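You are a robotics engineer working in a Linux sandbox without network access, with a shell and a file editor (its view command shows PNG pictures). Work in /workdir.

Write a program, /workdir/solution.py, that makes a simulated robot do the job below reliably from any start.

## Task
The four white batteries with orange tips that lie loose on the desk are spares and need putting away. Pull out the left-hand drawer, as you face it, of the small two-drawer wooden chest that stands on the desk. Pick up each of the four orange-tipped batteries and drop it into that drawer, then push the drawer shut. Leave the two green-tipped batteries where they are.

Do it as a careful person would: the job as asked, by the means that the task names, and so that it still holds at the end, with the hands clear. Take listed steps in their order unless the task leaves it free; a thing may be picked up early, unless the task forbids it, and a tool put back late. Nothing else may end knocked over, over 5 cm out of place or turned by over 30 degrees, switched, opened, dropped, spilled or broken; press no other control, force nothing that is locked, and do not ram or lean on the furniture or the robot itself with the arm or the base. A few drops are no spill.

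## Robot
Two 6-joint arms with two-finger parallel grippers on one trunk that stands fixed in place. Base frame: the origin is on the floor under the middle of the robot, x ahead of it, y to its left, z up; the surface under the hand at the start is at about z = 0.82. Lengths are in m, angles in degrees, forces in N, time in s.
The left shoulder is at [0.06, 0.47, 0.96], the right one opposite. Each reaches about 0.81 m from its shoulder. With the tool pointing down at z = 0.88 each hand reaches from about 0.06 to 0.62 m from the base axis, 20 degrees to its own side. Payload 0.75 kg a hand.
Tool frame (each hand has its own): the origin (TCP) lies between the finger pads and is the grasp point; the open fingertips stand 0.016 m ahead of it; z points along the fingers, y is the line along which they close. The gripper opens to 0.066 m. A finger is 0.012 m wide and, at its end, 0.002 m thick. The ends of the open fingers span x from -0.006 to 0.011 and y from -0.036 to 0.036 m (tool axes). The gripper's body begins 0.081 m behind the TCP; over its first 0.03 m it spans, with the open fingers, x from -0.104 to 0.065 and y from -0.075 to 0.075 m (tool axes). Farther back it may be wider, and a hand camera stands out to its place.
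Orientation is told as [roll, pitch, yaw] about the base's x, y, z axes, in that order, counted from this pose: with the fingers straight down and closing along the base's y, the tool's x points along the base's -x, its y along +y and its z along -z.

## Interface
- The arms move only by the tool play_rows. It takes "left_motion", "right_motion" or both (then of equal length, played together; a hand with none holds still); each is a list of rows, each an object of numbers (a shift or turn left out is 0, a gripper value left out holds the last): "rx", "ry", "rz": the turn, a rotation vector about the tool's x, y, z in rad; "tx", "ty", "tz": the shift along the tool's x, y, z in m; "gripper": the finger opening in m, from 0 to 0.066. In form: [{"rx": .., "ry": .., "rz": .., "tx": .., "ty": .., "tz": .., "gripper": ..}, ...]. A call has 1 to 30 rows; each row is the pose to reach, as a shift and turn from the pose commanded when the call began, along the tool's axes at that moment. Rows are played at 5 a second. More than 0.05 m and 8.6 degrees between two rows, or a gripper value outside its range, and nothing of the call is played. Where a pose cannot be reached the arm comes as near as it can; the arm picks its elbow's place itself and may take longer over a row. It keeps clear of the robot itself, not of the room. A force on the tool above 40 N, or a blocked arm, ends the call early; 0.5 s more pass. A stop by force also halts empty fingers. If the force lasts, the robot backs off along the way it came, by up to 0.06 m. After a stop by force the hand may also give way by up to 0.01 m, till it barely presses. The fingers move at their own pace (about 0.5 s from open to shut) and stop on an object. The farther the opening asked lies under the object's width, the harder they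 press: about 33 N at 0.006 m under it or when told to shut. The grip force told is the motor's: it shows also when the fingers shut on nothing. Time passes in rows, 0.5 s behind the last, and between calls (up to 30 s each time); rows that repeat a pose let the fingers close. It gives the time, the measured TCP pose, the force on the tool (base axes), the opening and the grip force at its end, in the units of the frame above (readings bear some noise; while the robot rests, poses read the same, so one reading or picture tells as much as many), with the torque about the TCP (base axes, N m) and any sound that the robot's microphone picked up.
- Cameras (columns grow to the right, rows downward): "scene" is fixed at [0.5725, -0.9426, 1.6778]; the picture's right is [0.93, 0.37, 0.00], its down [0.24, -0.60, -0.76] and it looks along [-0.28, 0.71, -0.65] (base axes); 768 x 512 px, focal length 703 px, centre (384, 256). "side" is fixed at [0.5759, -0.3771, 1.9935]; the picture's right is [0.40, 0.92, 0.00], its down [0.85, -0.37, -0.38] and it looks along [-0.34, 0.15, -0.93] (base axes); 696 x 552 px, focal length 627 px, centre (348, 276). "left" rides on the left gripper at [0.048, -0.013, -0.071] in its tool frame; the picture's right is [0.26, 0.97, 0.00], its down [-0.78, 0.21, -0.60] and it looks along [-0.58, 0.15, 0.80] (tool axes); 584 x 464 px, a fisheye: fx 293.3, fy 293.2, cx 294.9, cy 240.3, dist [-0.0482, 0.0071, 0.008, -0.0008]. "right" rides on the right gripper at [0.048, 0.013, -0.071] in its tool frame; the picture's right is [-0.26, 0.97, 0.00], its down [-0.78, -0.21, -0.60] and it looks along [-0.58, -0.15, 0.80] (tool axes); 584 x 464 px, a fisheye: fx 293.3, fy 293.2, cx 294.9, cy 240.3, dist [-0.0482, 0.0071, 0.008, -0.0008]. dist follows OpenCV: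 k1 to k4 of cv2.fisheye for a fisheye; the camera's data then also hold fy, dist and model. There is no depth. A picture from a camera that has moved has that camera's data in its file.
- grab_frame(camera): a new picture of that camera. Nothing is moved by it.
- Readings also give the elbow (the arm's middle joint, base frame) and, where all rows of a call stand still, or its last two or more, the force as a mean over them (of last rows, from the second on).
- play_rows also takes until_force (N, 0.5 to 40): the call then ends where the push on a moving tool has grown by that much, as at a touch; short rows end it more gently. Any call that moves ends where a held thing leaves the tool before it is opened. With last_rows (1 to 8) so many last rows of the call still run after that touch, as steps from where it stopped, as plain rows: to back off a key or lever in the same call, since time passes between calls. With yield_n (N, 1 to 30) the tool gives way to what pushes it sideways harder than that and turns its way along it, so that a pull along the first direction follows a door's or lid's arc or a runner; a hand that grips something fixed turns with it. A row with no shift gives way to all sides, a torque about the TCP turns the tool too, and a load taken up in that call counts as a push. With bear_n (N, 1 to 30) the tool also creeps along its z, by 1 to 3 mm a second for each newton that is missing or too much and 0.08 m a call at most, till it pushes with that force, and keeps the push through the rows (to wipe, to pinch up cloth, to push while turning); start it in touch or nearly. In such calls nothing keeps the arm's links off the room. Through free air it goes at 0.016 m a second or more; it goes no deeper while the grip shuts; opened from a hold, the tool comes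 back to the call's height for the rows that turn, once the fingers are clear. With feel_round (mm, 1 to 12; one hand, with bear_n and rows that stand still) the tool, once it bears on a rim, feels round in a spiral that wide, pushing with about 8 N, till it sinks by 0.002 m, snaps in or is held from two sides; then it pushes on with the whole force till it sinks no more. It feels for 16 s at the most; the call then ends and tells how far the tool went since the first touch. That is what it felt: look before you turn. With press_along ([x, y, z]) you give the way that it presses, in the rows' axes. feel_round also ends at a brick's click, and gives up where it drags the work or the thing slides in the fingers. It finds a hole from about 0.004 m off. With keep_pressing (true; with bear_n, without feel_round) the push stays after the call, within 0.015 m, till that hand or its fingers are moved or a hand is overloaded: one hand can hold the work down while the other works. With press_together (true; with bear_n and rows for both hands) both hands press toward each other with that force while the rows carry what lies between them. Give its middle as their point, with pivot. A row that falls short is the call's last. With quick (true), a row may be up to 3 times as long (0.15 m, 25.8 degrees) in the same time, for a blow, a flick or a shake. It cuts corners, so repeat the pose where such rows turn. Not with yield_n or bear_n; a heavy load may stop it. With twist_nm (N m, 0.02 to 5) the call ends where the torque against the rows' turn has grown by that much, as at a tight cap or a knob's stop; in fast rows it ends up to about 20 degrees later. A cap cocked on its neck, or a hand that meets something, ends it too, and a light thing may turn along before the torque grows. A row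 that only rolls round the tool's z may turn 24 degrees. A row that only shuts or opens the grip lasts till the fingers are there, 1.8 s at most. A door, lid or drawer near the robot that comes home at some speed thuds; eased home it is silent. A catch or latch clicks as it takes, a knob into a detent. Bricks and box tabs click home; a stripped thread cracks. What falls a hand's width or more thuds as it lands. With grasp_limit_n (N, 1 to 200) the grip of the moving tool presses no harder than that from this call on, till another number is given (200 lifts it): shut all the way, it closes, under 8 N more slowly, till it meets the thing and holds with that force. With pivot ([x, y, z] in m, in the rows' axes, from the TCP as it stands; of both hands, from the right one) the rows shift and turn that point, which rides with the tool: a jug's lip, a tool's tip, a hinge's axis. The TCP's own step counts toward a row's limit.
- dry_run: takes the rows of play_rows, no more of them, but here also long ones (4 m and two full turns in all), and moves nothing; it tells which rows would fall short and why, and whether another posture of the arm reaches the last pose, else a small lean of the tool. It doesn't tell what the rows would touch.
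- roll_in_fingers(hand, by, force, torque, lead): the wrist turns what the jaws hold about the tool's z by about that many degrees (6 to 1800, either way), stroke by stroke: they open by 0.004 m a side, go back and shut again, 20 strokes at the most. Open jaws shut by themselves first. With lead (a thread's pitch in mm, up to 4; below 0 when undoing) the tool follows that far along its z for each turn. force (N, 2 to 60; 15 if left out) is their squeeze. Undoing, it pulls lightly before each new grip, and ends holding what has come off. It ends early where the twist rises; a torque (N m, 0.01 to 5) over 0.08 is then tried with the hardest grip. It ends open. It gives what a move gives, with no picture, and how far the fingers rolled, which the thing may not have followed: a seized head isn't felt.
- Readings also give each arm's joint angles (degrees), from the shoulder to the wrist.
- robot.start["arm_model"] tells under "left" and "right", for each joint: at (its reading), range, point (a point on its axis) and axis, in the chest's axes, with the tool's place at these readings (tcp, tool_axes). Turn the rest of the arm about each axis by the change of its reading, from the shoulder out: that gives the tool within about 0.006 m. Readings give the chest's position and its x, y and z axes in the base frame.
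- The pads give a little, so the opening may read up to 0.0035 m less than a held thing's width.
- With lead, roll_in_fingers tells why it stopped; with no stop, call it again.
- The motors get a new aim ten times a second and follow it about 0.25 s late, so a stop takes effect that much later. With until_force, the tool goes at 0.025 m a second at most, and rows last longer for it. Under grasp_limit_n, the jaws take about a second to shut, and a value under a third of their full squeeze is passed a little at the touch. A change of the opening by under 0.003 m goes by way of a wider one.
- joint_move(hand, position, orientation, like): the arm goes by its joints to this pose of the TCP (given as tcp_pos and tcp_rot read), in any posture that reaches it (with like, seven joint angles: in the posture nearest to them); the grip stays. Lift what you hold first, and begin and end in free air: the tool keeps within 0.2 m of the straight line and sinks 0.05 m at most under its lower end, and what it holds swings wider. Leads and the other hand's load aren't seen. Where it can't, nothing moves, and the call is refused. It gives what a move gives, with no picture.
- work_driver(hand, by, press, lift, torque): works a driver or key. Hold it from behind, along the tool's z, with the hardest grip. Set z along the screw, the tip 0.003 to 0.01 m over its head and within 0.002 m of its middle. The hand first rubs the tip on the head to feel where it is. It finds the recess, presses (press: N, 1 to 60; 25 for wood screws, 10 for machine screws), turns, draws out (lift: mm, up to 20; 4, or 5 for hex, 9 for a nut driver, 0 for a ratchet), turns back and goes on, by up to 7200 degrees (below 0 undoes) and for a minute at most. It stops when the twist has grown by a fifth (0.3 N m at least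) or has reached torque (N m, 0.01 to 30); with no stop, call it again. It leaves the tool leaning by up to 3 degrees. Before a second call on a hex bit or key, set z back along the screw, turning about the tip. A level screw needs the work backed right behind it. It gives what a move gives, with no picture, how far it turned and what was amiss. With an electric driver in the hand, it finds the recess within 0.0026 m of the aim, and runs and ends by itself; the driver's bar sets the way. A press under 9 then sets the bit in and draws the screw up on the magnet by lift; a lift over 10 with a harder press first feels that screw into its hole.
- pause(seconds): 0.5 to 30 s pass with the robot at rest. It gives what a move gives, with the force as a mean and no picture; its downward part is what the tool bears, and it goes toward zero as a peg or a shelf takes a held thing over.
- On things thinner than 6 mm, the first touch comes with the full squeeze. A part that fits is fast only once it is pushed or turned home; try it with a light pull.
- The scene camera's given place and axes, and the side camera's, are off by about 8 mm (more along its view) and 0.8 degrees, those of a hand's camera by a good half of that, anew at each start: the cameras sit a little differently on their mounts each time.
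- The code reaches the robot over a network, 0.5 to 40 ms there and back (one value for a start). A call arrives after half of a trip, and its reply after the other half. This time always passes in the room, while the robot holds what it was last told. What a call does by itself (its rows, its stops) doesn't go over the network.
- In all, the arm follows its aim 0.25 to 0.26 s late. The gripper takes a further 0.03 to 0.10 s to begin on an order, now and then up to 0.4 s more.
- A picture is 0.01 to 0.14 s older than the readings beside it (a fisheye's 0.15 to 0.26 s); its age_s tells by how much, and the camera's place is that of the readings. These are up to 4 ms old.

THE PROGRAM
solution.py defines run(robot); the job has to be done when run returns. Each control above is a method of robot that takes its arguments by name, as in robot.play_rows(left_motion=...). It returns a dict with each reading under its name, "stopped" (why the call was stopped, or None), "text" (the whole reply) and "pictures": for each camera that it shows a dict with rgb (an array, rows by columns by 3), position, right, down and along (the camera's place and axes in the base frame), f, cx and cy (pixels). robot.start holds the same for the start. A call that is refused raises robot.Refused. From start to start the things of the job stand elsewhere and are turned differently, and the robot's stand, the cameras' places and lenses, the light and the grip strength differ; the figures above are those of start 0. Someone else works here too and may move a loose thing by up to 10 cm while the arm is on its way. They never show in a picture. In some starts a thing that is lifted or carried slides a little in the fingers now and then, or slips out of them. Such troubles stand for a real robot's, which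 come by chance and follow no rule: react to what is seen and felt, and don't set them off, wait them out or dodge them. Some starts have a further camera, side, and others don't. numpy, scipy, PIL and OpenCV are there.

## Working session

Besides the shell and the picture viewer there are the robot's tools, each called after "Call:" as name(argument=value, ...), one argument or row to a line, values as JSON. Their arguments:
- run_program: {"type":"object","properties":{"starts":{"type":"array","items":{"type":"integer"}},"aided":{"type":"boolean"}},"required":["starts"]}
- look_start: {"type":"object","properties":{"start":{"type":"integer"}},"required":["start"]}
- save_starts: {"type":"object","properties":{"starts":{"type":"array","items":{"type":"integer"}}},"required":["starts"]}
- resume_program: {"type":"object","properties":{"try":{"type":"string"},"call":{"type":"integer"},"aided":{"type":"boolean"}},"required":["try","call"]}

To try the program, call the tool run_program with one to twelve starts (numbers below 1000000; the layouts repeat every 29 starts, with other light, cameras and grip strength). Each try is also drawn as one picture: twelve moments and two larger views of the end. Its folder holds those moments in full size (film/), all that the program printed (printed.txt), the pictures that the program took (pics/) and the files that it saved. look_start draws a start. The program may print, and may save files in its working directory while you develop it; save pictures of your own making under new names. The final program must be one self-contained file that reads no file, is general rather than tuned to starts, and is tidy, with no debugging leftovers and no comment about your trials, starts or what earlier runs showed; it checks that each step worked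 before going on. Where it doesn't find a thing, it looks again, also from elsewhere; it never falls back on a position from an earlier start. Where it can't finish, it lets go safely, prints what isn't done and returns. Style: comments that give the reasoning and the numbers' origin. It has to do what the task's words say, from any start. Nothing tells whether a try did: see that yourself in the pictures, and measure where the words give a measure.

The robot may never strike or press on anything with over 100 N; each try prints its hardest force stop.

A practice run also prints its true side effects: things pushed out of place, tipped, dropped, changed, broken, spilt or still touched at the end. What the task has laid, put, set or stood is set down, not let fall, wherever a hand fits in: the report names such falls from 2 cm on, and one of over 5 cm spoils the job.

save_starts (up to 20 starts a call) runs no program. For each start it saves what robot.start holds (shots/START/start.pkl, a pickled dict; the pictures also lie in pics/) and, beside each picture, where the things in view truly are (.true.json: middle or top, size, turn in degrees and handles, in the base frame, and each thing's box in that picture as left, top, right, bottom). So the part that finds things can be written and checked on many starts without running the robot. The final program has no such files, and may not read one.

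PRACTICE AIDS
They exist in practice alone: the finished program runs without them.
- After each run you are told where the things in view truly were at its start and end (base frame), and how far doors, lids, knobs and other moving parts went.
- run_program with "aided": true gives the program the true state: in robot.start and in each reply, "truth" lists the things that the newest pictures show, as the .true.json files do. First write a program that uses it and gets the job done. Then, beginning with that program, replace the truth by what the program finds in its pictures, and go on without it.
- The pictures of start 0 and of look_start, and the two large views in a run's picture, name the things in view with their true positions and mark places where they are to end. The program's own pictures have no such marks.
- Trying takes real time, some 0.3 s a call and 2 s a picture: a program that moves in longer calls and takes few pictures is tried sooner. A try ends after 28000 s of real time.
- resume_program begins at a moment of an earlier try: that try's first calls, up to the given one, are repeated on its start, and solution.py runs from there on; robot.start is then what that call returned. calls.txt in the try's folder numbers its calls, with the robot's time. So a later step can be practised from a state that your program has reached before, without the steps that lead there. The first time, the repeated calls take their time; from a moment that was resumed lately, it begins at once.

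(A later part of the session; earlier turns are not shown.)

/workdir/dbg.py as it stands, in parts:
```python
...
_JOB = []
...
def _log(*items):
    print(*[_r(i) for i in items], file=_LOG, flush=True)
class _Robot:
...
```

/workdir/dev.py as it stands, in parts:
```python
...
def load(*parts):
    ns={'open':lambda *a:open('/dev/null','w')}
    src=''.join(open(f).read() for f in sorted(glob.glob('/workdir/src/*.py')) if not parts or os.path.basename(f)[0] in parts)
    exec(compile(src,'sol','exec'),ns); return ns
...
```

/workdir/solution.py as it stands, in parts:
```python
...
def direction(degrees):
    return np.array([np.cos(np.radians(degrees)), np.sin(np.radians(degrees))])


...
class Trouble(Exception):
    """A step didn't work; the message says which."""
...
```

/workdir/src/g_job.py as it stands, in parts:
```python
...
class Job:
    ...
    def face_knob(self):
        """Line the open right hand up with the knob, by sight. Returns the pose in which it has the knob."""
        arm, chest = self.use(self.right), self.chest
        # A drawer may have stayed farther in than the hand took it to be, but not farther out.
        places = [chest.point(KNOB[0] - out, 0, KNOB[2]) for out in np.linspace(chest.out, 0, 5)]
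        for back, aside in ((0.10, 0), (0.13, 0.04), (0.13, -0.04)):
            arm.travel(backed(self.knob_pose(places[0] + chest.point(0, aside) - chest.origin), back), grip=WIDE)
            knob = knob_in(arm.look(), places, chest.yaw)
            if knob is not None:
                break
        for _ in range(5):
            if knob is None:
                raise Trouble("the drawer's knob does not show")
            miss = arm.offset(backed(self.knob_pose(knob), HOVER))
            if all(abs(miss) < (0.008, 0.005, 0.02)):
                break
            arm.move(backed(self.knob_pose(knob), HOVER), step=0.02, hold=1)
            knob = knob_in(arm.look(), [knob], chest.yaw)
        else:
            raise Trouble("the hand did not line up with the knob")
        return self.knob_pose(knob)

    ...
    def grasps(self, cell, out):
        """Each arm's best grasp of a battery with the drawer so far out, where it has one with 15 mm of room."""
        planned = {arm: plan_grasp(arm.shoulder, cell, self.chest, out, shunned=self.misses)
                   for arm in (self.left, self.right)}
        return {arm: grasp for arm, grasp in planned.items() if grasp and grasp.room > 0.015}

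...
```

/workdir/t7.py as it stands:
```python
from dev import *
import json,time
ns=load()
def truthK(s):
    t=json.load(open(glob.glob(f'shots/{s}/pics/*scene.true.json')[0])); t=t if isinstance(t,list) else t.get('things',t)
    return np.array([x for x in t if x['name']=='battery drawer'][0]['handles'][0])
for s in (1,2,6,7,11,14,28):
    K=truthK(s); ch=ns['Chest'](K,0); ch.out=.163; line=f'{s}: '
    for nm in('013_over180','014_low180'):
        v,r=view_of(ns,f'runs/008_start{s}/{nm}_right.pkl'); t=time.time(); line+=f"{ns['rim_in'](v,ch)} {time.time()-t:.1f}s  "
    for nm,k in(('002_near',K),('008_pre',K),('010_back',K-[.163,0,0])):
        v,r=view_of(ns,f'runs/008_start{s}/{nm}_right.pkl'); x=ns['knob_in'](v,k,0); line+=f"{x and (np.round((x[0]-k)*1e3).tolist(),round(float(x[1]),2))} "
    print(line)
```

Call:
run_program(
  starts=[31,37,7],
)

```text
start 31: the program ran to its end; ended at 363 s after 205 calls; force stops 0; side effects: none; picture: runs/015_start31/film.png
truly, at the start (base frame, m): battery drawer middle [0.638, -0.123, 0.887], slid to 0.0 (shut 0.0, open 0.165); orange-tipped rechargeable cell middle [0.462, 0.191, 0.827], turned -174.0 degrees; orange-tipped rechargeable cell middle [0.424, 0.25, 0.827], turned 109.0 degrees; orange-tipped rechargeable cell middle [0.319, 0.057, 0.827], turned 70.0 degrees; orange-tipped rechargeable cell middle [0.372, 0.169, 0.827], turned -170.0 degrees; headphone plug middle [0.55, 0.232, 0.826], turned -90.0 degrees; instant print middle [0.575, -0.378, 0.981], turned -86.0 degrees; headphone cord middle [0.596, 0.127, 0.823]; green-tipped rechargeable cell middle [0.563, 0.318, 0.827], turned -102.0 degrees; green-tipped rechargeable cell middle [0.554, 0.358, 0.827], turned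 -82.0 degrees
truly, at the end (base frame, m): battery drawer middle [0.638, -0.123, 0.887], slid to -0.0 (shut 0.0, open 0.165); orange-tipped rechargeable cell middle [0.608, -0.135, 0.863], turned 99.0 degrees; instant print middle [0.575, -0.378, 0.981], turned -86.0 degrees; orange cassette middle [0.545, 0.46, 0.825], turned -85.0 degrees; instant print middle [0.665, -0.38, 0.981], turned -92.0 degrees; green-tipped rechargeable cell middle [0.554, 0.358, 0.827], turned -82.0 degrees; yellow lead plug middle [0.568, 0.58, 0.826], turned -90.0 degrees; green-tipped rechargeable cell middle [0.563, 0.318, 0.827], turned -102.0 degrees; instant print middle [0.668, -0.322, 0.981], turned -88.0 degrees; red lead plug middle [0.558, 0.66, 0.826], turned -90.0 degrees
truly, parts that move: battery drawer slides from 0 (shut) to 165 (open) mm: 0 at the start, 0 to 162.1 on the way, -0 at the end; adapter drawer slides from 0 (shut) to 165 (open) mm: 0 at the start, 0 to 0 on the way, 0 at the end; tempo knob turns from 0 (shut) to 270 (open) degrees: 68 at the start, 68 to 68 on the way, 68 at the end; metronome start key slides from 0 (shut) to 2 (open) mm: -0 at the start, -0 to -0 on the way, -0 at the end
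stored 4 t 363.0 calls 205

start 37: the program ran to its end; ended at 305 s after 172 calls; force stops 0; side effects: none; picture: runs/015_start37/film.png
truly, at the start (base frame, m): battery drawer middle [0.588, -0.173, 0.887], slid to 0.0 (shut 0.0, open 0.165); orange-tipped rechargeable cell middle [0.245, 0.075, 0.827], turned -84.0 degrees; orange-tipped rechargeable cell middle [0.298, 0.234, 0.827], turned -166.0 degrees; orange-tipped rechargeable cell middle [0.389, -0.012, 0.827], turned 86.0 degrees; orange-tipped rechargeable cell middle [0.32, 0.111, 0.827], turned 131.0 degrees; headphone plug middle [0.5, 0.182, 0.826], turned -90.0 degrees; instant print middle [0.525, -0.428, 0.981], turned -86.0 degrees; headphone cord middle [0.546, 0.077, 0.823]; green-tipped rechargeable cell middle [0.513, 0.268, 0.827], turned -102.0 degrees; green-tipped rechargeable cell middle [0.504, 0.308, 0.827], turned -82.0 degrees; microphone head middle [0.686, -0.636, 1.114], turned to 0.0 degrees (shut 0.0, open 45.0)
truly, at the end (base frame, m): battery drawer middle [0.588, -0.173, 0.887], slid to -0.0 (shut 0.0, open 0.165); orange-tipped rechargeable cell middle [0.537, -0.18, 0.874], turned -82.0 degrees; instant print middle [0.525, -0.428, 0.981], turned -86.0 degrees; instant print middle [0.615, -0.43, 0.981], turned -92.0 degrees; orange cassette middle [0.495, 0.41, 0.825], turned -85.0 degrees; instant print middle [0.618, -0.372, 0.981], turned -88.0 degrees; yellow lead plug middle [0.518, 0.53, 0.826], turned -90.0 degrees; red lead plug middle [0.508, 0.61, 0.826], turned -90.0 degrees; adapter drawer middle [0.588, -0.358, 0.887], slid to 0.0 (shut 0.0, open 0.165); green-tipped rechargeable cell middle [0.504, 0.308, 0.827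], turned -82.0 degrees; tape record key middle [0.513, 0.729, 0.868], slid to -0.0 (shut 0.0, open 0.002); green-tipped rechargeable cell middle [0.513, 0.268, 0.827], turned -102.0 degrees; microphone head middle [0.686, -0.636, 1.114], turned to 0.0 degrees (shut 0.0, open 45.0); microfibre cloth middle [0.592, -0.192, 0.984], its own corners [[0.484, -0.09, 0.984], [0.489, -0.295, 0.984], [0.695, -0.29, 0.985], [0.69, -0.086, 0.985]], 100% lying open; metronome start key middle [0.61, 0.371, 0.847], slid to -0.0 (shut 0.0, open 0.002); tape volume knob middle [0.552, 0.728, 0.871], turned to 135.0 degrees (shut 0.0, open 270.0)
truly, parts that move: battery drawer slides from 0 (shut) to 165 (open) mm: 0 at the start, 0 to 161.5 on the way, -0 at the end; microphone head turns from 0 (shut) to 45 (open) degrees: 0 at the start, 0 to 0 on the way, 0 at the end; tape record key slides from 0 (shut) to 2 (open) mm: -0 at the start, -0 to -0 on the way, -0 at the end; metronome start key slides from 0 (shut) to 2 (open) mm: -0 at the start, -0 to -0 on the way, -0 at the end; tape volume knob turns from 0 (shut) to 270 (open) degrees: 135 at the start, 135 to 135 on the way, 135 at the end; tape stop key slides from 0 (shut) to 2 (open) mm: -0 at the start, -0 to -0 on the way, -0 at the end; adapter drawer slides from 0 (shut) to 165 (open) mm: 0 at the start, 0 to 0 on the way, 0 at the end; tempo knob turns from 0 (shut) to 270 (open) degrees: 68 at the start, 68 to 68 on the way, 68 at the end
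stored 4 t 304.2 calls 172

start 7: the program ran to its end; ended at 375 s after 206 calls; force stops 0; side effects: none; picture: runs/015_start7/film.png
truly, at the start (base frame, m): battery drawer middle [0.588, -0.073, 0.887], slid to 0.0 (shut 0.0, open 0.165); orange-tipped rechargeable cell middle [0.228, 0.073, 0.827], turned -75.0 degrees; orange-tipped rechargeable cell middle [0.391, 0.139, 0.827], turned 114.0 degrees; orange-tipped rechargeable cell middle [0.368, 0.09, 0.827], turned -94.0 degrees; orange-tipped rechargeable cell middle [0.324, 0.226, 0.827], turned 180.0 degrees; microfibre cloth middle [0.592, -0.092, 0.984], its own corners [[0.484, 0.01, 0.984], [0.489, -0.194, 0.984], [0.695, -0.19, 0.985], [0.69, 0.014, 0.985]], 100% lying open; instant print middle [0.525, -0.328, 0.981], turned -86.0 degrees; headphone plug middle [0.5, 0.282, 0.826], turned -90.0 degrees; headphone cord middle [0.546, 0.177, 0.823]; green-tipped rechargeable cell middle [0.513, 0.368, 0.827], turned -102.0 degrees; instant print middle [0.618, -0.272, 0.981], turned -88.0 degrees; green-tipped rechargeable cell middle [0.504, 0.408, 0.827], turned -82.0 degrees; adapter drawer middle [0.588, -0.258, 0.887], slid to 0.0 (shut 0.0, open 0.165); instant print middle [0.615, -0.33, 0.981], turned -92.0 degrees
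truly, at the end (base frame, m): battery drawer middle [0.588, -0.073, 0.887], slid to -0.0 (shut 0.0, open 0.165); orange-tipped rechargeable cell middle [0.563, -0.096, 0.863], turned -87.0 degrees; instant print middle [0.525, -0.328, 0.981], turned -86.0 degrees; instant print middle [0.615, -0.33, 0.981], turned -92.0 degrees; green-tipped rechargeable cell middle [0.513, 0.368, 0.827], turned -102.0 degrees; microphone head middle [0.686, -0.535, 1.114], turned to 0.0 degrees (shut 0.0, open 45.0); headphone plug middle [0.5, 0.282, 0.826], turned -90.0 degrees; instant print middle [0.618, -0.272, 0.981], turned -88.0 degrees; ribbed chrome microphone middle [0.686, -0.536, 1.019], turned -78.0 degrees; input load knob middle [0.639, -0.525, 0.876], turned to 190.0 degrees (shut 0.0, open 270.0); adapter drawer middle [0.588, -0.258, 0.887], slid to 0.0 (shut 0.0, open 0.165); guitar pick middle [0.578, 0.334, 0.821], turned -60.0 degrees; bass knob middle [0.639, -0.583, 0.876], turned to 135.0 degrees (shut 0.0, open 270.0)
truly, parts that move: battery drawer slides from 0 (shut) to 165 (open) mm: 0 at the start, 0 to 165 on the way, -0 at the end; adapter drawer slides from 0 (shut) to 165 (open) mm: 0 at the start, 0 to 0 on the way, 0 at the end; metronome start key slides from 0 (shut) to 2 (open) mm: -0 at the start, -0 to -0 on the way, -0 at the end; tempo knob turns from 0 (shut) to 270 (open) degrees: 68 at the start, 68 to 68 on the way, 68 at the end; microphone head turns from 0 (shut) to 45 (open) degrees: 0 at the start, 0 to 0 on the way, 0 at the end; bass knob turns from 0 (shut) to 270 (open) degrees: 135 at the start, 135 to 135 on the way, 135 at the end; input load knob turns from 0 (shut) to 270 (open) degrees: 190 at the start, 190 to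 190 on the way, 190 at the end
stored 4 t 374.5 calls 206
```

```bash
cd /workdir && python3 t12.py 015; sed -n '/>> pick right \[0.31/,/>> drop_in/p' runs/015_start31/log.txt | cut -c1-150 | head -48
```

```text
runs/015_start31/log.txt side
   r moved   6 looks 4 tilt  -13 side  -12 along    0 across   -3 dz   7 F  20 w 0.012
   r moved  23 looks 2 tilt   32 side   -0 along   -6 across    1 dz   9 F  13 w 0.012
   r moved  23 looks 2 tilt   32 side   -0 along   -7 across    1 dz   9 F  15 w 0.012
   r moved  25 looks 2 tilt   32 side   -1 along   -6 across    2 dz  10 F  14 w 0.012
runs/015_start37/log.txt side
   r moved  13 looks 2 tilt   -6 side   -1 along   -2 across   -3 dz  -1 F  14 w 0.0126
   r moved  17 looks 2 tilt   -6 side   -1 along   -1 across   -4 dz  -2 F  17 w 0.0126
   r moved   4 looks 2 tilt   13 side    0 along    4 across   -2 dz  -2 F  20 w 0.012
   r moved  18 looks 2 tilt   19 side    6 along    3 across    0 dz   0 F  12 w 0.0125
   r moved  15 looks 2 tilt    0 side    0 along    1 across   -1 dz  -2 F  12 w 0.012
runs/015_start7/log.txt side
   r moved  29 looks 3 tilt   18 side   -5 along    2 across    5 dz   2 F  11 w 0.0129
   r moved  16 looks 3 tilt   19 side  -11 along   13 across   -2 dz   1 F  12 w 0.0122
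   r moved  16 looks 3 tilt   12 side  -19 along    3 across    0 dz   6 F  19 w 0.0123
   r moved  12 looks 3 tilt   19 side  -12 along   13 across   -1 dz   1 F  14 w 0.0122
>> pick right [0.31, 0.067, 340.0] [[0.319, 0.063, 0.836, 18.967, -0.518, 520.0], 0.01, 0.0, -18.0, 0.05, 39.6] None
#25 t=43.3 r [0.422, -0.123, 1.043] [0, 0, -180] err [0, 2, -3] F [-19, -19, -10] w 0.0655  
#26 t=45.4 r [0.244, 0.062, 1.045] [22, 8, 160] err [-3, -3, -1] F [-1, -2, 3] w 0.0655  
#27 picture right
   cells_in -> [[0.311, 0.073, 338.0], [0.423, 0.277, 16.0], [0.364, 0.191, 102.0], [0.456, 0.215, 90.0]]
#28 t=47.4 r [0.298, 0.073, 0.881] [16, 7, 158] err [-1, 5, 2] F [-2, -3, 4] w 0.0494  
#29 picture right
   cells_in -> [[0.313, 0.063, 340.0], [0.369, 0.185, 96.0]]
#30 t=48.6 r [0.299, 0.055, 0.854] [15, 4, 160] err [-2, -3, -25] F [8, 28, -2] w 0.0494  
#31 picture right
   cells_in -> [[0.314, 0.063, 342.0]]
#32 t=50.1 r [0.303, 0.057, 0.879] [16, 7, 162] err [2, -1, 0] F [8, 22, -4] w 0.0494  
#33 picture right
   cells_in -> [[0.313, 0.065, 340.0]]
#34 t=51.1 r [0.312, 0.066, 0.893] [16, 9, 160] err [-1, 1, 24] F [-10, -24, -2] w 0.0494  
#35 t=55.6 r [0.314, 0.068, 0.843] [16, 7, 160] err [1, 3, -15] F [-6, -14, 11] w 0.0502 {'bear_n': 6} 
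#36 t=57.2 r [0.314, 0.068, 0.843] [16, 7, 160] err [0, 0, 0] F [-6, -15, 12] w 0.0502 {'bear_n': 6} 
#37 t=57.9 r [0.314, 0.067, 0.843] [16, 7, 160] err [0, 0, -7] F [-8, -21, 1] w 0.0494  
#38 t=59.5 r [0.314, 0.066, 0.84] [16, 7, 160] err [0, -1, -2] F [-4, -6, 4] w 0.012  
#39 t=60.8 r [0.3, 0.058, 0.875] [15, 5, 160] err [2, 0, -23] F [10, 25, -4] w 0.012  
#40 t=61.8 r [0.296, 0.057, 0.895] [15, 6, 159] err [-2, -2, -3] F [6, 13, -5] w 0.012  
>> drop_in
>> pick right [0.315, 0.115, 76.488] [[0.315, 0.115, 0.836, 5.607, 23.336, 76.488], 0.0, 0.0, 24.0, 0.05, 44.24] None
#70 t=121.1 l [0.279, 0.473, 1.117] [0, -2, 0] err [-1, 3, -3] F [2, -1, -9] w 0.066  
#71 t=124.5 r [0.298, 0.021, 1.04] [6, 22, 76] err [5, -3, -6] F [-9, -19, -7] w 0.0658  
#72 picture right
   cells_in -> [[0.435, 0.281, 16.0], [0.312, 0.138, 72.0], [0.467, 0.219, 90.0]]
#73 t=126.5 r [0.306, 0.119, 0.874] [9, 28, 72] err [1, 3, -1] F [-8, -21, 2] w 0.0499  
#74 picture right
   cells_in -> [[0.317, 0.132, 72.0]]
#75 t=127.5 r [0.314, 0.134, 0.87] [9, 29, 72] err [-3, 2, 1] F [-12, -25, 0] w 0.0499  
#76 t=131.1 r [0.318, 0.136, 0.845] [10, 29, 72] err [1, 4, -13] F [-1, -4, 12] w 0.0499 {'bear_n': 6} 
#77 t=132.6 r [0.318, 0.136, 0.845] [10, 29, 72] err [0, 0, 0] F [-2, -6, 10] w 0.0499 {'bear_n': 6} 
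#78 t=133.4 r [0.318, 0.136, 0.845] [10, 29, 72] err [0, 0, -7] F [-6, -12, 3] w 0.0499  
#79 t=134.7 r [0.308, 0.106, 0.871] [9, 27, 72] err [-1, -1, -26] F [9, 22, -5] w 0.0499  
#80 t=135.8 r [0.309, 0.104, 0.897] [9, 29, 72] err [0, -3, 0] F [11, 24, -1] w 0.0499  
#81 t=137.1 r [0.314, 0.122, 0.892] [10, 30, 72] err [3, 0, 23] F [-9, -24, -2] w 0.0499  
#82 t=141.5 r [0.314, 0.127, 0.845] [10, 29, 72] err [3, 4, -13] F [3, 0, 10] w 0.0499 {'bear_n': 6} 
#83 t=143.0 r [0.314, 0.127, 0.845] [10, 30, 72] err [0, 0, 0] F [2, -1, 11] w 0.0499 {'bear_n': 6} 
#84 t=143.7 r [0.314, 0.126, 0.845] [10, 29, 72] err [-1, -1, -7] F [-8, -19, 2] w 0.0499  
#85 t=145.1 r [0.31, 0.126, 0.845] [9, 29, 72] err [-3, 1, -1] F [-4, -8, 5] w 0.012  
#86 t=146.4 r [0.301, 0.097, 0.871] [8, 27, 73] err [0, 0, -25] F [9, 22, -4] w 0.012  
#87 t=147.4 r [0.301, 0.097, 0.896] [9, 29, 72] err [0, 0, -1] F [9, 21, -4] w 0.012  
>> drop_in
>> pick right [0.315, 0.115, 76.488] [[0.315, 0.115, 0.836, 5.607, 23.336, 76.488], 0.0, 0.0, 24.0, 0.05, 44.24] None
#118 t=209.1 l [0.281, 0.474, 1.115] [0, -3, 0] err [1, 4, -5] F [0, -2, -10] w 0.0655  
#119 t=212.4 r [0.291, 0.023, 1.043] [6, 22, 76] err [-2, -1, -3] F [-9, -19, -6] w 0.0658  
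#120 picture right
```

Call:
save_starts(
  starts=[101,202,303,404,505,1006,2007,3008,40009,50010,60011,700012,800013,900014,123456,654321],
)

```text
shots/101: start.pkl, pics/000_scene.true.json, pics/000_right.true.json, pics/000_left.true.json, pics/000_side.true.json
shots/202: start.pkl, pics/000_scene.true.json, pics/000_right.true.json, pics/000_left.true.json, pics/000_side.true.json
shots/303: start.pkl, pics/000_scene.true.json, pics/000_right.true.json, pics/000_left.true.json, pics/000_side.true.json
shots/404: start.pkl, pics/000_scene.true.json, pics/000_right.true.json, pics/000_left.true.json, pics/000_side.true.json
shots/505: start.pkl, pics/000_scene.true.json, pics/000_right.true.json, pics/000_left.true.json, pics/000_side.true.json
shots/1006: start.pkl, pics/000_scene.true.json, pics/000_right.true.json, pics/000_left.true.json, pics/000_side.true.json
shots/2007: start.pkl, pics/000_scene.true.json, pics/000_right.true.json, pics/000_left.true.json, pics/000_side.true.json
shots/3008: start.pkl, pics/000_scene.true.json, pics/000_right.true.json, pics/000_left.true.json, pics/000_side.true.json
shots/40009: start.pkl, pics/000_scene.true.json, pics/000_right.true.json, pics/000_left.true.json, pics/000_side.true.json
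shots/50010: start.pkl, pics/000_scene.true.json, pics/000_right.true.json, pics/000_left.true.json, pics/000_side.true.json
shots/60011: start.pkl, pics/000_scene.true.json, pics/000_right.true.json, pics/000_left.true.json, pics/000_side.true.json
shots/700012: start.pkl, pics/000_scene.true.json, pics/000_right.true.json, pics/000_left.true.json, pics/000_side.true.json
shots/800013: start.pkl, pics/000_scene.true.json, pics/000_right.true.json, pics/000_left.true.json, pics/000_side.true.json
shots/900014: start.pkl, pics/000_scene.true.json, pics/000_right.true.json, pics/000_left.true.json, pics/000_side.true.json
shots/123456: start.pkl, pics/000_scene.true.json, pics/000_right.true.json, pics/000_left.true.json, pics/000_side.true.json
shots/654321: start.pkl, pics/000_scene.true.json, pics/000_right.true.json, pics/000_left.true.json, pics/000_side.true.json
```

```bash
cd /workdir && cat t9.py; ls shots | wc -l
```

```text
from dev import *
import json,sys
ns=load()
exec(open('t7.py').read().split('for s in')[0].split('ns=load()')[1])
n=0;fp=[];ln=0;lfp=0
def add(tag,v,K):
    global n,ln,lfp
    for c in ns['cells_in'](v,np.array([.4,.1]),.55):
        if c[0]<K[0]+.015 and c[1]<K[1]+.52: n+=1
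        else: fp.append((tag,c.round(2)))
for f in sorted(glob.glob('runs/010_start1/v*.pkl')): add(f[-7:],saved(ns,f)[0],truthK(1))
for s in range(29):
    st=pickle.load(open(f'shots/{s}/start.pkl','rb'))
    for cam,p in st['pictures'].items(): add(f'{s}{cam}',ns['View'](p),truthK(s))
    for f in sorted(glob.glob(f'runs/008_start{s}/*.pkl')): add(f[9:],view_of(ns,f)[0],truthK(s))
print(n,fp)
for f,m in (('runs/012_start19/v126.pkl',(.333,.127)),('runs/012_start16/v077.pkl',(.244,.025))): print(ns['cells_in'](saved(ns,f)[0],np.array(m),.14,False))
45
```

```bash
cd /workdir && cat > t13.py <<'EOF'
# strict detection in the fixed cameras of saved starts against the truth
from dev import *
import json,sys
ns=load()
tot={'scene':[0,0],'side':[0,0]}; fp=[]; err={'scene':[],'side':[]}
for d in sorted(glob.glob('shots/*'),key=lambda d:int(d[6:])):
    st=pickle.load(open(d+'/start.pkl','rb')); cells={}
    for f in glob.glob(d+'/pics/*.true.json'):
        T=json.load(open(f)); T=T if isinstance(T,list) else T.get('things',T)
        for t in T:
            if t['name'].startswith('orange-tipped'): cells[tuple(np.round(t['middle'][:2],3))]=1
    C=np.array(list(cells)); out=[]
    for cam in tot:
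        found=ns['cells_in'](ns['View'](st['pictures'][cam]),np.array([.4,0]),.8); hit=0
        for c in found:
            e=np.hypot(*(C-c[:2]).T).min()
            if e<.06: hit+=1; err[cam].append(e)
            else: fp.append((d,cam,c.round(2).tolist()))
        tot[cam][0]+=hit; tot[cam][1]+=len(C); out.append(hit)
    print(d[6:],out,end='; ')
print('\n',tot,fp,{k:np.round(np.percentile(v,[50,90,100]),3) for k,v in err.items()})
EOF
python3 t13.py
```

```text
Traceback (most recent call last):
  File "/workdir/t13.py", line 11, in <module>
    if t['name'].startswith('orange-tipped'): cells[tuple(np.round(t['middle'][:2],3))]=1
                                                                   ~^^^^^^^^^^
KeyError: 'middle'
```

```bash
cd /workdir && python3 -c "
import json;T=json.load(open('shots/101/pics/000_side.true.json'));T=T if isinstance(T,list) else T['things'];print([t for t in T if 'orange-t' in t['name']][0])"
```

```text
{'name': 'orange-tipped rechargeable cell', 'centre': [0.421, 0.052, 0.827], 'size': [0.014, 0.05, 0.014], 'yaw': -57.0, 'tilt': 0, 'foot_top_z': [0.82, 0.834], 'box': [291, 402, 305, 433]}
```

```bash
cd /workdir && sed -i "s/t\['middle'\]/t['centre']/" t13.py && python3 t13.py
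```

```text
0 [4, 4]; 1 [4, 3]; 2 [4, 4]; 3 [4, 4]; 4 [4, 4]; 5 [4, 4]; 6 [4, 4]; 7 [4, 4]; 8 [3, 4]; 9 [4, 4]; 10 [4, 4]; 11 [4, 4]; 12 [4, 4]; 13 [4, 4]; 14 [4, 4]; 15 [4, 4]; 16 [4, 4]; 17 [4, 4]; 18 [4, 4]; 19 [4, 4]; 20 [4, 4]; 21 [4, 4]; 22 [4, 4]; 23 [4, 3]; 24 [4, 4]; 25 [4, 4]; 26 [4, 4]; 27 [4, 4]; 28 [4, 4]; 101 [4, 4]; 202 [4, 4]; 303 [4, 4]; 404 [4, 4]; 505 [4, 4]; 1006 [4, 4]; 2007 [4, 4]; 3008 [4, 4]; 40009 [4, 4]; 50010 [4, 4]; 60011 [4, 4]; 123456 [4, 4]; 654321 [4, 4]; 700012 [4, 4]; 800013 [4, 4]; 900014 [4, 4]; 
 {'scene': [179, 180], 'side': [178, 180]} [] {'scene': array([0.016, 0.03 , 0.044]), 'side': array([0.008, 0.016, 0.021])}
```

```bash
cd /workdir && cat > faults.py <<'EOF'


# ---- fault injection (practice only): no side camera, slips, stale positions
_RNG = [None]
_SLIP = [None]
_play = _Robot.play_rows
def _play2(self, **k):
    job = _JOB[0]
    name = "left" if "left_motion" in k else "right"
    rows = k[name + "_motion"]
    if job.load and job.load.arm.name == name and _SLIP[0] is not None and "bear_n" not in k and "gripper" not in rows[0]:
        if _SLIP[0] < len(rows):
            n = _SLIP[0]; _SLIP[0] = None
            rows = rows[:n] + [dict(r, gripper=0.03) for r in (rows[n:n + 3] + rows[-1:] * 2)[:3]]
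            rows = (rows + [dict(rows[-1], gripper=0.0)] * 3)[-30:] if len(rows) <= 27 else rows[:30]
            r = _play(self, **dict(k, **{name + "_motion": rows}))
            _log("FAULT slip at", np.array(r[name + "_tcp_pos"]))
            print("FAULT slip at", np.round(r[name + "_tcp_pos"], 2))
            return dict(r, stopped="the held thing has left the tool")
        _SLIP[0] -= len(rows)
    return _play(self, **k)
_Robot.play_rows = _play2
_pick = Job.pick
def _pick2(self, arm, cell, planned, spot):
    rng = _RNG[0]
    _SLIP[0] = int(rng.integers(0, 22)) if rng.random() < P_SLIP else None
    return _pick(self, arm, cell, planned, spot)
Job.pick = _pick2
_survey = Job.survey
def _survey2(self):
    _survey(self)
    rng = _RNG[0]
    if self.cells and rng.random() < P_MOVE:
        i = rng.integers(len(self.cells))
        moved = self.cells[i] + np.r_[rng.uniform(.06, .1) * direction(rng.uniform(0, 360)), rng.uniform(-30, 30)]
        if self.grasps(moved, 0):
            print("FAULT stale", self.cells[i].round(2), moved.round(2)); _log("FAULT stale", self.cells[i], moved)
            self.cells[i] = moved
Job.survey = _survey2
P_SLIP, P_MOVE = 0.3, 0.6
_run = run
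def run(robot):
    _RNG[0] = np.random.default_rng(int(abs(robot.start["pictures"]["scene"]["position"][0]) * 1e6))
    del robot.start["pictures"]["side"]
    _run(robot)
EOF
cat > mk.sh <<'EOF'
#!/bin/sh
cd /workdir
case "$1" in final) cat src/*.py > solution.py;; faults) cat src/*.py dbg.py faults.py > solution.py;; *) cat src/*.py dbg.py > solution.py;; esac
python3 -m py_compile solution.py && python3 -m pyflakes solution.py 2>/dev/null; wc -l solution.py
EOF
python3 - <<'EOF'
p='/workdir/src/g_job.py'; s=open(p).read()
s=s.replace('''            if knob is None:
                raise Trouble("the drawer's knob does not show")
''','''            if knob is None:
                # A shut chest can be sought afresh.
                self.chest = chest if chest.out > 0 else None
                raise Trouble("the drawer's knob does not show")
''')
open(p,'w').write(s)
EOF
./mk.sh faults
```

```text
1229 solution.py
```

Call:
run_program(
  starts=[101,202,303,404],
)

```text
start 101: the program ran to its end; ended at 403 s after 216 calls; force stops 0; side effects: none; picture: runs/017_start101/film.png
truly, at the start (base frame, m): battery drawer middle [0.588, -0.173, 0.887], slid to 0.0 (shut 0.0, open 0.165); orange-tipped rechargeable cell middle [0.421, 0.052, 0.827], turned -57.0 degrees; orange-tipped rechargeable cell middle [0.274, 0.102, 0.827], turned -43.0 degrees; orange-tipped rechargeable cell middle [0.32, -0.043, 0.827], turned -134.0 degrees; orange-tipped rechargeable cell middle [0.22, 0.28, 0.827], turned -4.0 degrees; microfibre cloth middle [0.592, -0.192, 0.984], its own corners [[0.484, -0.09, 0.984], [0.489, -0.294, 0.984], [0.695, -0.29, 0.985], [0.69, -0.086, 0.985]], 100% lying open; instant print middle [0.525, -0.428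, 0.981], turned -86.0 degrees; headphone plug middle [0.5, 0.182, 0.826], turned -90.0 degrees; instant print middle [0.618, -0.372, 0.981], turned -88.0 degrees; headphone cord middle [0.546, 0.077, 0.823]; adapter drawer middle [0.588, -0.358, 0.887], slid to 0.0 (shut 0.0, open 0.165); instant print middle [0.615, -0.43, 0.981], turned -92.0 degrees; green-tipped rechargeable cell middle [0.513, 0.268, 0.827], turned -102.0 degrees; green-tipped rechargeable cell middle [0.504, 0.308, 0.827], turned -82.0 degrees
truly, at the end (base frame, m): battery drawer middle [0.588, -0.173, 0.887], slid to -0.0 (shut 0.0, open 0.165); orange-tipped rechargeable cell middle [0.561, -0.17, 0.863], turned 90.0 degrees; orange-tipped rechargeable cell middle [0.537, -0.184, 0.863], turned -88.0 degrees; orange-tipped rechargeable cell middle [0.54, -0.129, 0.863], turned -90.0 degrees; orange-tipped rechargeable cell middle [0.545, -0.185, 0.876], turned 91.0 degrees; instant print middle [0.525, -0.428, 0.981], turned -86.0 degrees; instant print middle [0.615, -0.43, 0.981], turned -92.0 degrees; orange cassette middle [0.495, 0.41, 0.825], turned -85.0 degrees; instant print middle [0.618, -0.372, 0.981], turned -88.0 degrees; adapter drawer middle [0.588, -0.358, 0.887], slid to 0.0 (shut 0.0, open 0.165); green-tipped rechargeable cell middle [0.504, 0.308, 0.827], turned -82.0 degrees; green-tipped rechargeable cell middle [0.513, 0.268, 0.827], turned -102.0 degrees; microfibre cloth middle [0.592, -0.192, 0.984], its own corners [[0.484, -0.09, 0.984], [0.489, -0.294, 0.984], [0.695, -0.29, 0.985], [0.69, -0.086, 0.985]], 100% lying open; microphone head middle [0.686, -0.635, 1.114], turned to 0.0 degrees (shut 0.0, open 45.0); metronome start key middle [0.61, 0.371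, 0.847], slid to -0.0 (shut 0.0, open 0.002)
truly, parts that move: battery drawer slides from 0 (shut) to 165 (open) mm: 0 at the start, 0 to 165 on the way, -0 at the end; adapter drawer slides from 0 (shut) to 165 (open) mm: 0 at the start, 0 to 0 on the way, 0 at the end; tape record key slides from 0 (shut) to 2 (open) mm: -0 at the start, -0 to -0 on the way, -0 at the end; metronome start key slides from 0 (shut) to 2 (open) mm: -0 at the start, -0 to -0 on the way, -0 at the end; microphone head turns from 0 (shut) to 45 (open) degrees: 0 at the start, 0 to 0 on the way, 0 at the end; tempo knob turns from 0 (shut) to 270 (open) degrees: 68 at the start, 68 to 68 on the way, 68 at the end; tape volume knob turns from 0 (shut) to 270 (open) degrees: 135 at the start, 135 to 135 on the way, 135 at the end
FAULT slip at [ 0.28 -0.01  0.9 ]
Trouble: the held thing has left the tool
FAULT stale [3.90e-01 4.00e-02 2.14e+02] [ 4.1000e-01 -2.0000e-02  2.4298e+02]
FAULT slip at [0.26 0.09 0.87]
Trouble: the held thing has left the tool
FAULT stale [2.60e-01 1.10e-01 2.22e+02] [3.3000e-01 1.0000e-01 2.3829e+02]
Trouble: the fingers missed a battery
FAULT stale [2.30e-01 3.00e-01 2.74e+02] [2.3000e-01 2.2000e-01 2.5184e+02]
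FAULT slip at [0.26 0.05 0.87]
Trouble: the held thing has left the tool
FAULT stale [2.50e-01 6.00e-02 2.58e+02] [3.500e-01 4.000e-02 2.411e+02]
stored 4 t 402.9 calls 216

start 202: the program ran to its end; ended at 533 s after 300 calls; force stops 0; side effects: none; picture: runs/017_start202/film.png
truly, at the start (base frame, m): battery drawer middle [0.588, -0.173, 0.887], slid to 0.0 (shut 0.0, open 0.165); orange-tipped rechargeable cell middle [0.35, 0.074, 0.827], turned -32.0 degrees; orange-tipped rechargeable cell middle [0.349, 0.226, 0.827], turned 19.0 degrees; orange-tipped rechargeable cell middle [0.38, 0.007, 0.827], turned -35.0 degrees; orange-tipped rechargeable cell middle [0.288, 0.268, 0.827], turned -114.0 degrees; instant print middle [0.525, -0.428, 0.981], turned -86.0 degrees; headphone plug middle [0.5, 0.182, 0.826], turned -90.0 degrees; microphone head middle [0.686, -0.635, 1.114], turned to 0.0 degrees (shut 0.0, open 45.0); green-tipped rechargeable cell middle [0.513, 0.268, 0.827], turned -102.0 degrees; green-tipped rechargeable cell middle [0.504, 0.308, 0.827], turned -82.0 degrees; headphone cord middle [0.546, 0.077, 0.823]; ribbed chrome microphone middle [0.686, -0.636, 1.019], turned -78.0 degrees
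truly, at the end (base frame, m): battery drawer middle [0.588, -0.173, 0.887], slid to -0.0 (shut 0.0, open 0.165); orange-tipped rechargeable cell middle [0.551, -0.17, 0.863], turned 85.0 degrees; orange-tipped rechargeable cell middle [0.549, -0.186, 0.876], turned 88.0 degrees; orange-tipped rechargeable cell middle [0.549, -0.187, 0.863], turned 87.0 degrees; orange-tipped rechargeable cell middle [0.551, -0.123, 0.863], turned -89.0 degrees; instant print middle [0.525, -0.428, 0.981], turned -86.0 degrees; instant print middle [0.615, -0.43, 0.981], turned -92.0 degrees; orange cassette middle [0.495, 0.41, 0.825], turned -85.0 degrees; instant print middle [0.618, -0.372, 0.981], turned -88.0 degrees; yellow lead plug middle [0.518, 0.53, 0.826], turned -90.0 degrees; red lead plug middle [0.508, 0.61, 0.826], turned -90.0 degrees; adapter drawer middle [0.588, -0.358, 0.887], slid to 0.0 (shut 0.0, open 0.165); green-tipped rechargeable cell middle [0.504, 0.308, 0.827], turned -82.0 degrees; green-tipped rechargeable cell middle [0.513, 0.268, 0.827], turned -102.0 degrees; tape record key middle [0.513, 0.729, 0.868], slid to -0.0 (shut 0.0, open 0.002); microfibre cloth middle [0.592, -0.192, 0.984], its own corners [[0.484, -0.09, 0.984], [0.489, -0.294, 0.984], [0.695, -0.29, 0.985], [0.69, -0.086, 0.985]], 100% lying open
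truly, parts that move: battery drawer slides from 0 (shut) to 165 (open) mm: 0 at the start, 0 to 165 on the way, -0 at the end; microphone head turns from 0 (shut) to 45 (open) degrees: 0 at the start, 0 to 0 on the way, 0 at the end; tape record key slides from 0 (shut) to 2 (open) mm: -0 at the start, -0 to -0 on the way, -0 at the end; metronome start key slides from 0 (shut) to 2 (open) mm: -0 at the start, -0 to -0 on the way, -0 at the end; tempo knob turns from 0 (shut) to 270 (open) degrees: 68 at the start, 68 to 68 on the way, 68 at the end; adapter drawer slides from 0 (shut) to 165 (open) mm: 0 at the start, 0 to 0 on the way, 0 at the end
FAULT stale [  0.3    0.26 160.  ] [  0.38   0.23 153.79]
FAULT slip at [0.35 0.06 0.86]
Trouble: the held thing has left the tool
FAULT stale [3.8e-01 7.0e-02 2.4e+02] [4.1000e-01 1.4000e-01 2.2696e+02]
FAULT slip at [0.28 0.08 0.87]
Trouble: the held thing has left the tool
FAULT slip at [0.3  0.05 0.91]
Trouble: the held thing has left the tool
FAULT stale [3.8e-01 5.0e-02 5.6e+01] [ 3.800e-01 -2.000e-02  7.764e+01]
stored 4 t 532.5 calls 300

start 303: the program ran to its end; ended at 415 s after 230 calls; force stops 0; side effects: none; picture: runs/017_start303/film.png
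truly, at the start (base frame, m): battery drawer middle [0.638, -0.123, 0.887], slid to 0.0 (shut 0.0, open 0.165); orange-tipped rechargeable cell middle [0.34, 0.137, 0.827], turned -91.0 degrees; orange-tipped rechargeable cell middle [0.364, 0.231, 0.827], turned 157.0 degrees; orange-tipped rechargeable cell middle [0.422, 0.022, 0.827], turned -159.0 degrees; orange-tipped rechargeable cell middle [0.353, 0.057, 0.827], turned 30.0 degrees; headphone plug middle [0.55, 0.232, 0.826], turned -90.0 degrees; instant print middle [0.575, -0.378, 0.981], turned -86.0 degrees
truly, at the end (base frame, m): battery drawer middle [0.638, -0.123, 0.887], slid to -0.0 (shut 0.0, open 0.165); orange-tipped rechargeable cell middle [0.596, -0.131, 0.863], turned -91.0 degrees; orange-tipped rechargeable cell middle [0.599, -0.072, 0.863], turned -89.0 degrees; orange-tipped rechargeable cell middle [0.593, -0.113, 0.863], turned -89.0 degrees; orange-tipped rechargeable cell middle [0.594, -0.122, 0.873], turned 90.0 degrees; instant print middle [0.575, -0.378, 0.981], turned -86.0 degrees; orange cassette middle [0.545, 0.46, 0.825], turned -85.0 degrees; instant print middle [0.665, -0.38, 0.981], turned -92.0 degrees; green-tipped rechargeable cell middle [0.554, 0.358, 0.827], turned -82.0 degrees; yellow lead plug middle [0.568, 0.58, 0.826], turned -90.0 degrees; instant print middle [0.668, -0.322, 0.981], turned -88.0 degrees; green-tipped rechargeable cell middle [0.563, 0.318, 0.827], turned -102.0 degrees; red lead plug middle [0.558, 0.66, 0.826], turned -90.0 degrees
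truly, parts that move: battery drawer slides from 0 (shut) to 165 (open) mm: 0 at the start, 0 to 161.8 on the way, -0 at the end; adapter drawer slides from 0 (shut) to 165 (open) mm: 0 at the start, 0 to 0 on the way, 0 at the end; tempo knob turns from 0 (shut) to 270 (open) degrees: 68 at the start, 68 to 68 on the way, 68 at the end; metronome start key slides from 0 (shut) to 2 (open) mm: -0 at the start, -0 to -0 on the way, -0 at the end
FAULT stale [4.2e-01 1.0e-02 1.1e+02] [ 4.3000e-01 -7.0000e-02  1.0398e+02]
FAULT slip at [0.28 0.1  1.05]
Trouble: the held thing has left the tool
FAULT stale [ 0.27  0.09 72.  ] [ 0.21  0.16 92.89]
stored 4 t 414.6 calls 230

start 404: the program ran to its end; ended at 636 s after 390 calls; force stops 0; side effects: none; picture: runs/017_start404/film.png
truly, at the start (base frame, m): battery drawer middle [0.588, -0.273, 0.887], slid to 0.0 (shut 0.0, open 0.165); orange-tipped rechargeable cell middle [0.209, -0.131, 0.827], turned 173.0 degrees; orange-tipped rechargeable cell middle [0.287, 0.015, 0.827], turned -64.0 degrees; orange-tipped rechargeable cell middle [0.306, -0.09, 0.827], turned 171.0 degrees; orange-tipped rechargeable cell middle [0.254, 0.18, 0.827], turned -163.0 degrees; microfibre cloth middle [0.592, -0.292, 0.984], its own corners [[0.484, -0.19, 0.984], [0.489, -0.394, 0.984], [0.695, -0.39, 0.985], [0.69, -0.186, 0.985]], 100% lying open; instant print middle [0.525, -0.528, 0.981], turned -86.0 degrees; tape record key middle [0.513, 0.629, 0.868], slid to -0.0 (shut 0.0, open 0.002); red lead plug middle [0.508, 0.51, 0.826], turned -90.0 degrees; yellow lead plug middle [0.518, 0.43, 0.826], turned -90.0 degrees; instant print middle [0.618, -0.472, 0.981], turned -88.0 degrees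; tape stop key middle [0.513, 0.663, 0.868], slid to -0.0 (shut 0.0, open 0.002); tape volume knob middle [0.552, 0.628, 0.871], turned to 135.0 degrees (shut 0.0, open 270.0); orange cassette middle [0.495, 0.31, 0.825], turned -85.0 degrees; adapter drawer middle [0.588, -0.458, 0.887], slid to 0.0 (shut 0.0, open 0.165); tape rewind key middle [0.513, 0.697, 0.868], slid to -0.0 (shut 0.0, open 0.002)
truly, at the end (base frame, m): battery drawer middle [0.588, -0.273, 0.887], slid to -0.0 (shut 0.0, open 0.165); orange-tipped rechargeable cell middle [0.554, -0.252, 0.863], turned 42.0 degrees; orange-tipped rechargeable cell middle [0.538, -0.276, 0.863], turned -107.0 degrees; orange-tipped rechargeable cell middle [0.527, -0.287, 0.863], turned 72.0 degrees; orange-tipped rechargeable cell middle [0.543, -0.28, 0.876], turned -89.0 degrees; instant print middle [0.525, -0.528, 0.981], turned -86.0 degrees; microphone head middle [0.686, -0.735, 1.114], turned to 0.0 degrees (shut 0.0, open 45.0); input one button middle [0.645, -0.743, 0.939], slid to -0.0 (shut 0.0, open 0.002); input three button middle [0.645, -0.781, 0.939], slid to -0.0 (shut 0.0, open 0.002); ribbed chrome microphone middle [0.686, -0.736, 1.019], turned -78.0 degrees; instant print middle [0.615, -0.53, 0.981], turned -92.0 degrees; input four button middle [0.645, -0.8, 0.939], slid to -0.0 (shut 0.0, open 0.002); phantom power button middle [0.645, -0.752, 0.921], slid to -0.0 (shut 0.0, open 0.002); input five button middle [0.645, -0.819, 0.939], slid to -0.0 (shut 0.0, open 0.002); test tone button middle [0.645, -0.774, 0.921], slid to -0.0 (shut 0.0, open 0.002); red lead plug middle [0.508, 0.51, 0.826], turned -90.0 degrees
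truly, parts that move: battery drawer slides from 0 (shut) to 165 (open) mm: 0 at the start, 0 to 165 on the way, -0 at the end; tape record key slides from 0 (shut) to 2 (open) mm: -0 at the start, -0 to -0 on the way, -0 at the end; tape stop key slides from 0 (shut) to 2 (open) mm: -0 at the start, -0 to -0 on the way, -0 at the end; tape volume knob turns from 0 (shut) to 270 (open) degrees: 135 at the start, 135 to 135 on the way, 135 at the end; adapter drawer slides from 0 (shut) to 165 (open) mm: 0 at the start, 0 to 0 on the way, 0 at the end; tape rewind key slides from 0 (shut) to 2 (open) mm: -0 at the start, -0 to -0 on the way, -0 at the end; metronome start key slides from 0 (shut) to 2 (open) mm: -0 at the start, -0 to -0 on the way, -0 at the end; tape play key slides from 0 (shut) to 2 (open) mm: -0 at the start, -0 to -0 on the way, -0 at the end
FAULT slip at [ 0.38 -0.26  1.05]
Trouble: the held thing has left the tool
FAULT slip at [ 0.38 -0.26  1.05]
Trouble: the held thing has left the tool
FAULT slip at [ 0.32 -0.09  1.05]
Trouble: the held thing has left the tool
FAULT slip at [ 0.3  -0.01  0.9 ]
Trouble: the held thing has left the tool
FAULT stale [  0.26   0.18 110.  ] [  0.32   0.2  121.03]
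FAULT slip at [ 0.38 -0.27  1.04]
Trouble: the held thing has left the tool
FAULT stale [ 0.32 -0.16 78.  ] [ 3.80e-01 -9.00e-02  9.47e+01]
Trouble: a battery was not where it had been seen
FAULT stale [ 0.32 -0.16 78.  ] [ 0.27 -0.21 77.57]
FAULT slip at [ 0.33 -0.17  0.89]
Trouble: the held thing has left the tool
FAULT stale [ 0.33 -0.17 78.  ] [ 0.3  -0.24 72.91]
Not done: only 2 of the 4 batteries are known to be in the drawer.
stored 2 t 635.8 calls 390
```

```bash
cd /workdir && grep -B16 "TROUBLE the fingers" runs/017_start101/log.txt | cut -c1-170; echo; grep -E "^>>|TROUBLE|FAULT|cells_in|free_spot" runs/017_start404/log.txt | cut -c1-130 | sed -n 95,150p
```

```text
>> pick left [0.219, 0.293, 270.0] [[0.219, 0.293, 0.836, 0.0, -0.0, 270.0], 0.0, 0.0, 0.0, 0.05, 50.0] [0.255, 0.052, 79.568]
#143 t=278.4 l [0.218, 0.29, 1.043] [0, 1, -90] err [0, -3, -3] F [6, -10, 5] w 0.066  
#144 picture left
   cells_in -> [[0.189, 0.267, 268.0]]
#145 t=280.3 l [0.191, 0.267, 0.889] [0, -1, -92] err [2, 0, 8] F [2, 0, 7] w 0.05  
#146 picture left
   cells_in -> [[0.206, 0.282, 270.0]]
#147 t=281.7 l [0.205, 0.282, 0.879] [0, 0, -90] err [-1, 0, -2] F [-1, -2, 8] w 0.05  
#148 picture left
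   cells_in -> [[0.21, 0.281, 272.0]]
#149 t=282.7 l [0.209, 0.281, 0.87] [0, 0, -89] err [-1, 0, 1] F [-2, -2, 8] w 0.05  
#150 t=285.6 l [0.21, 0.281, 0.837] [0, 0, -88] err [0, 0, -21] F [1, -1, 8] w 0.05 {'bear_n': 6} 
#151 t=286.6 l [0.211, 0.281, 0.835] [0, 0, -88] err [0, 0, -3] F [1, -1, 7] w 0.05 {'bear_n': 6} 
#152 t=287.3 l [0.211, 0.281, 0.835] [0, 0, -88] err [0, 0, 0] F [2, -1, 9] w 0.05 {'bear_n': 6} 
#153 t=288.1 l [0.208, 0.284, 0.835] [-1, 1, -88] err [-2, 3, -6] F [2, -5, -8] w 0.05  
#154 t=294.0 l [0.206, 0.284, 0.836] [-1, 1, -87] err [-3, 0, 0] F [-5, -1, -5] w 0.0302  
TROUBLE the fingers missed a battery

>> regroup
>> survey
   cells_in -> []
   cells_in -> []
   cells_in -> []
   cells_in -> []
   cells_in -> []
   cells_in -> [[0.322, -0.157, 78.0], [0.398, -0.247, 134.0]]
   cells_in -> []
   cells_in -> []
FAULT stale [0.322, -0.157, 78.0] [0.381, -0.087, 94.704]
>> handle_next
>> pick right [0.381, -0.087, 94.704] [[0.381, -0.087, 0.836, -0.0, 0.0, 94.704], 0.0, 0.0, 0.0, 0.05, 50.0] None
   cells_in -> []
   cells_in -> []
   cells_in -> []
TROUBLE a battery was not where it had been seen
>> regroup
>> survey
   cells_in -> []
   cells_in -> []
   cells_in -> []
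   cells_in -> []
   cells_in -> []
   cells_in -> [[0.324, -0.156, 78.0], [0.399, -0.247, 134.0]]
   cells_in -> []
   cells_in -> []
FAULT stale [0.324, -0.156, 78.0] [0.273, -0.208, 77.568]
>> handle_next
>> shut_drawer
>> handle_next
   cells_in -> [[0.321, -0.159, 80.0]]
   free_spot = [0.265, -0.037, 74.688]
>> pick right [0.273, -0.208, 77.568] [[0.273, -0.208, 0.836, 0.0, 0.0, 77.568], 0.0, 0.0, 0.0, 0.05, 50.0] [0.265, -0.037, 74.688
   cells_in -> [[0.325, -0.161, 78.0]]
   cells_in -> [[0.329, -0.166, 78.0]]
FAULT slip at [0.326, -0.17, 0.886]
TROUBLE the held thing has left the tool
>> regroup
>> survey
   cells_in -> [[0.334, -0.173, 78.0]]
   cells_in -> [[0.32, -0.179, 78.0]]
   cells_in -> []
   cells_in -> [[0.326, -0.177, 78.0]]
   cells_in -> [[0.323, -0.19, 78.0]]
   cells_in -> [[0.32, -0.161, 78.0]]
   cells_in -> [[0.326, -0.15, 76.0]]
   cells_in -> []
FAULT stale [0.334, -0.173, 78.0] [0.302, -0.242, 72.915]
>> handle_next
   cells_in -> [[0.321, -0.161, 78.0]]
   free_spot = [0.265, -0.037, 74.688]
>> pick right [0.302, -0.242, 72.915] [[0.302, -0.242, 0.836, 0.0, 0.0, 72.915], 0.0, 0.0, 0.0, 0.05, 50.0] [0.265, -0.037, 74.688
   cells_in -> [[0.323, -0.163, 78.0]]
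   cells_in -> [[0.326, -0.168, 76.0]]
>> lay_down
```

```bash
cd /workdir && ls runs/017_start101/v1[4-7]*.pkl | tr '\n' ' '; sed -n '/^#154/,/>> lay_down/p' runs/017_start101/log.txt | cut -c1-150; grep -n "" runs/017_start101/calls.txt | sed -n 186,196p | cut -c1-200
```

```text
runs/017_start101/v142.pkl runs/017_start101/v144.pkl runs/017_start101/v146.pkl runs/017_start101/v148.pkl runs/017_start101/v158.pkl runs/017_start101/v160.pkl runs/017_start101/v162.pkl runs/017_start101/v164.pkl runs/017_start101/v166.pkl #154 t=294.0 l [0.206, 0.284, 0.836] [-1, 1, -87] err [-3, 0, 0] F [-5, -1, -5] w 0.0302  
TROUBLE the fingers missed a battery
>> regroup
#155 t=295.4 l [0.208, 0.285, 0.892] [-1, 1, -87] err [1, 2, -4] F [1, -2, -11] w 0.0123  
#156 t=296.7 l [0.207, 0.285, 1.044] [-1, 1, -87] err [-2, 0, -2] F [3, -1, -8] w 0.0123  
>> survey
#157 t=299.8 l [0.278, 0.472, 1.126] [1, -1, -1] err [-2, 2, 6] F [-7, -1, -9] w 0.066   heard: thud
#158 picture scene
   cells_in -> [[0.228, 0.298, 274.0]]
FAULT stale [0.228, 0.298, 274.0] [0.234, 0.219, 251.838]
>> handle_next
#159 t=303.8 l [0.266, 0.053, 1.058] [0, 0, 0] err [6, 1, -2] F [-9, 20, -9] w 0.066  
#160 picture left
   cells_in -> [[0.199, 0.281, 276.0]]
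   bare_margin -> 
   free_spot = [0.255, 0.052, 79.568]
>> pick left [0.234, 0.219, 251.838] [[0.234, 0.219, 0.836, 0.0, -0.0, 251.838], 0.0, 0.0, 0.0, 0.05, 50.0] [0.255, 0.052, 79.568]
#161 t=311.1 l [0.233, 0.216, 1.041] [-1, 1, -108] err [-1, -3, -5] F [7, -13, 6] w 0.066  
#162 picture left
   cells_in -> [[0.195, 0.279, 276.0]]
#163 t=317.6 l [0.197, 0.276, 0.886] [1, -1, 96] err [3, -2, 5] F [2, -1, 6] w 0.05  
#164 picture left
   cells_in -> [[0.217, 0.291, 276.0]]
#165 t=319.0 l [0.214, 0.292, 0.879] [0, 0, 96] err [-2, 1, -2] F [-9, 7, 0] w 0.05  
#166 picture left
   cells_in -> [[0.219, 0.288, 280.0]]
#167 t=320.0 l [0.218, 0.289, 0.87] [0, 0, 100] err [-1, 0, 1] F [-8, 6, 2] w 0.05  
#168 t=323.5 l [0.223, 0.285, 0.838] [0, 0, 100] err [4, -3, -20] F [-2, 3, 17] w 0.0503 {'bear_n': 6} 
#169 t=325.1 l [0.223, 0.285, 0.838] [0, 0, 100] err [0, 0, 0] F [-2, 2, 17] w 0.0503 {'bear_n': 6} 
#170 t=325.8 l [0.221, 0.288, 0.838] [0, 0, 101] err [-2, 3, -7] F [2, -1, -6] w 0.05  
#171 t=327.4 l [0.221, 0.288, 0.838] [0, 0, 101] err [0, 0, 0] F [6, -5, 0] w 0.0123  
#172 t=328.7 l [0.218, 0.29, 0.893] [0, 1, 101] err [-3, 3, -5] F [2, 0, -11] w 0.0123  
>> lay_down
186:186 350.1 s play_rows
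187:187 350.2 s grab_frame
188:188 351.2 s play_rows
189:189 354.5 s play_rows
190:190 356.0 s play_rows
191:191 356.8 s play_rows
192:192 358.3 s play_rows
193:193 359.7 s play_rows
194:194 360.6 s play_rows
195:195 362.1 s play_rows
196:196 364.0 s play_rows
```

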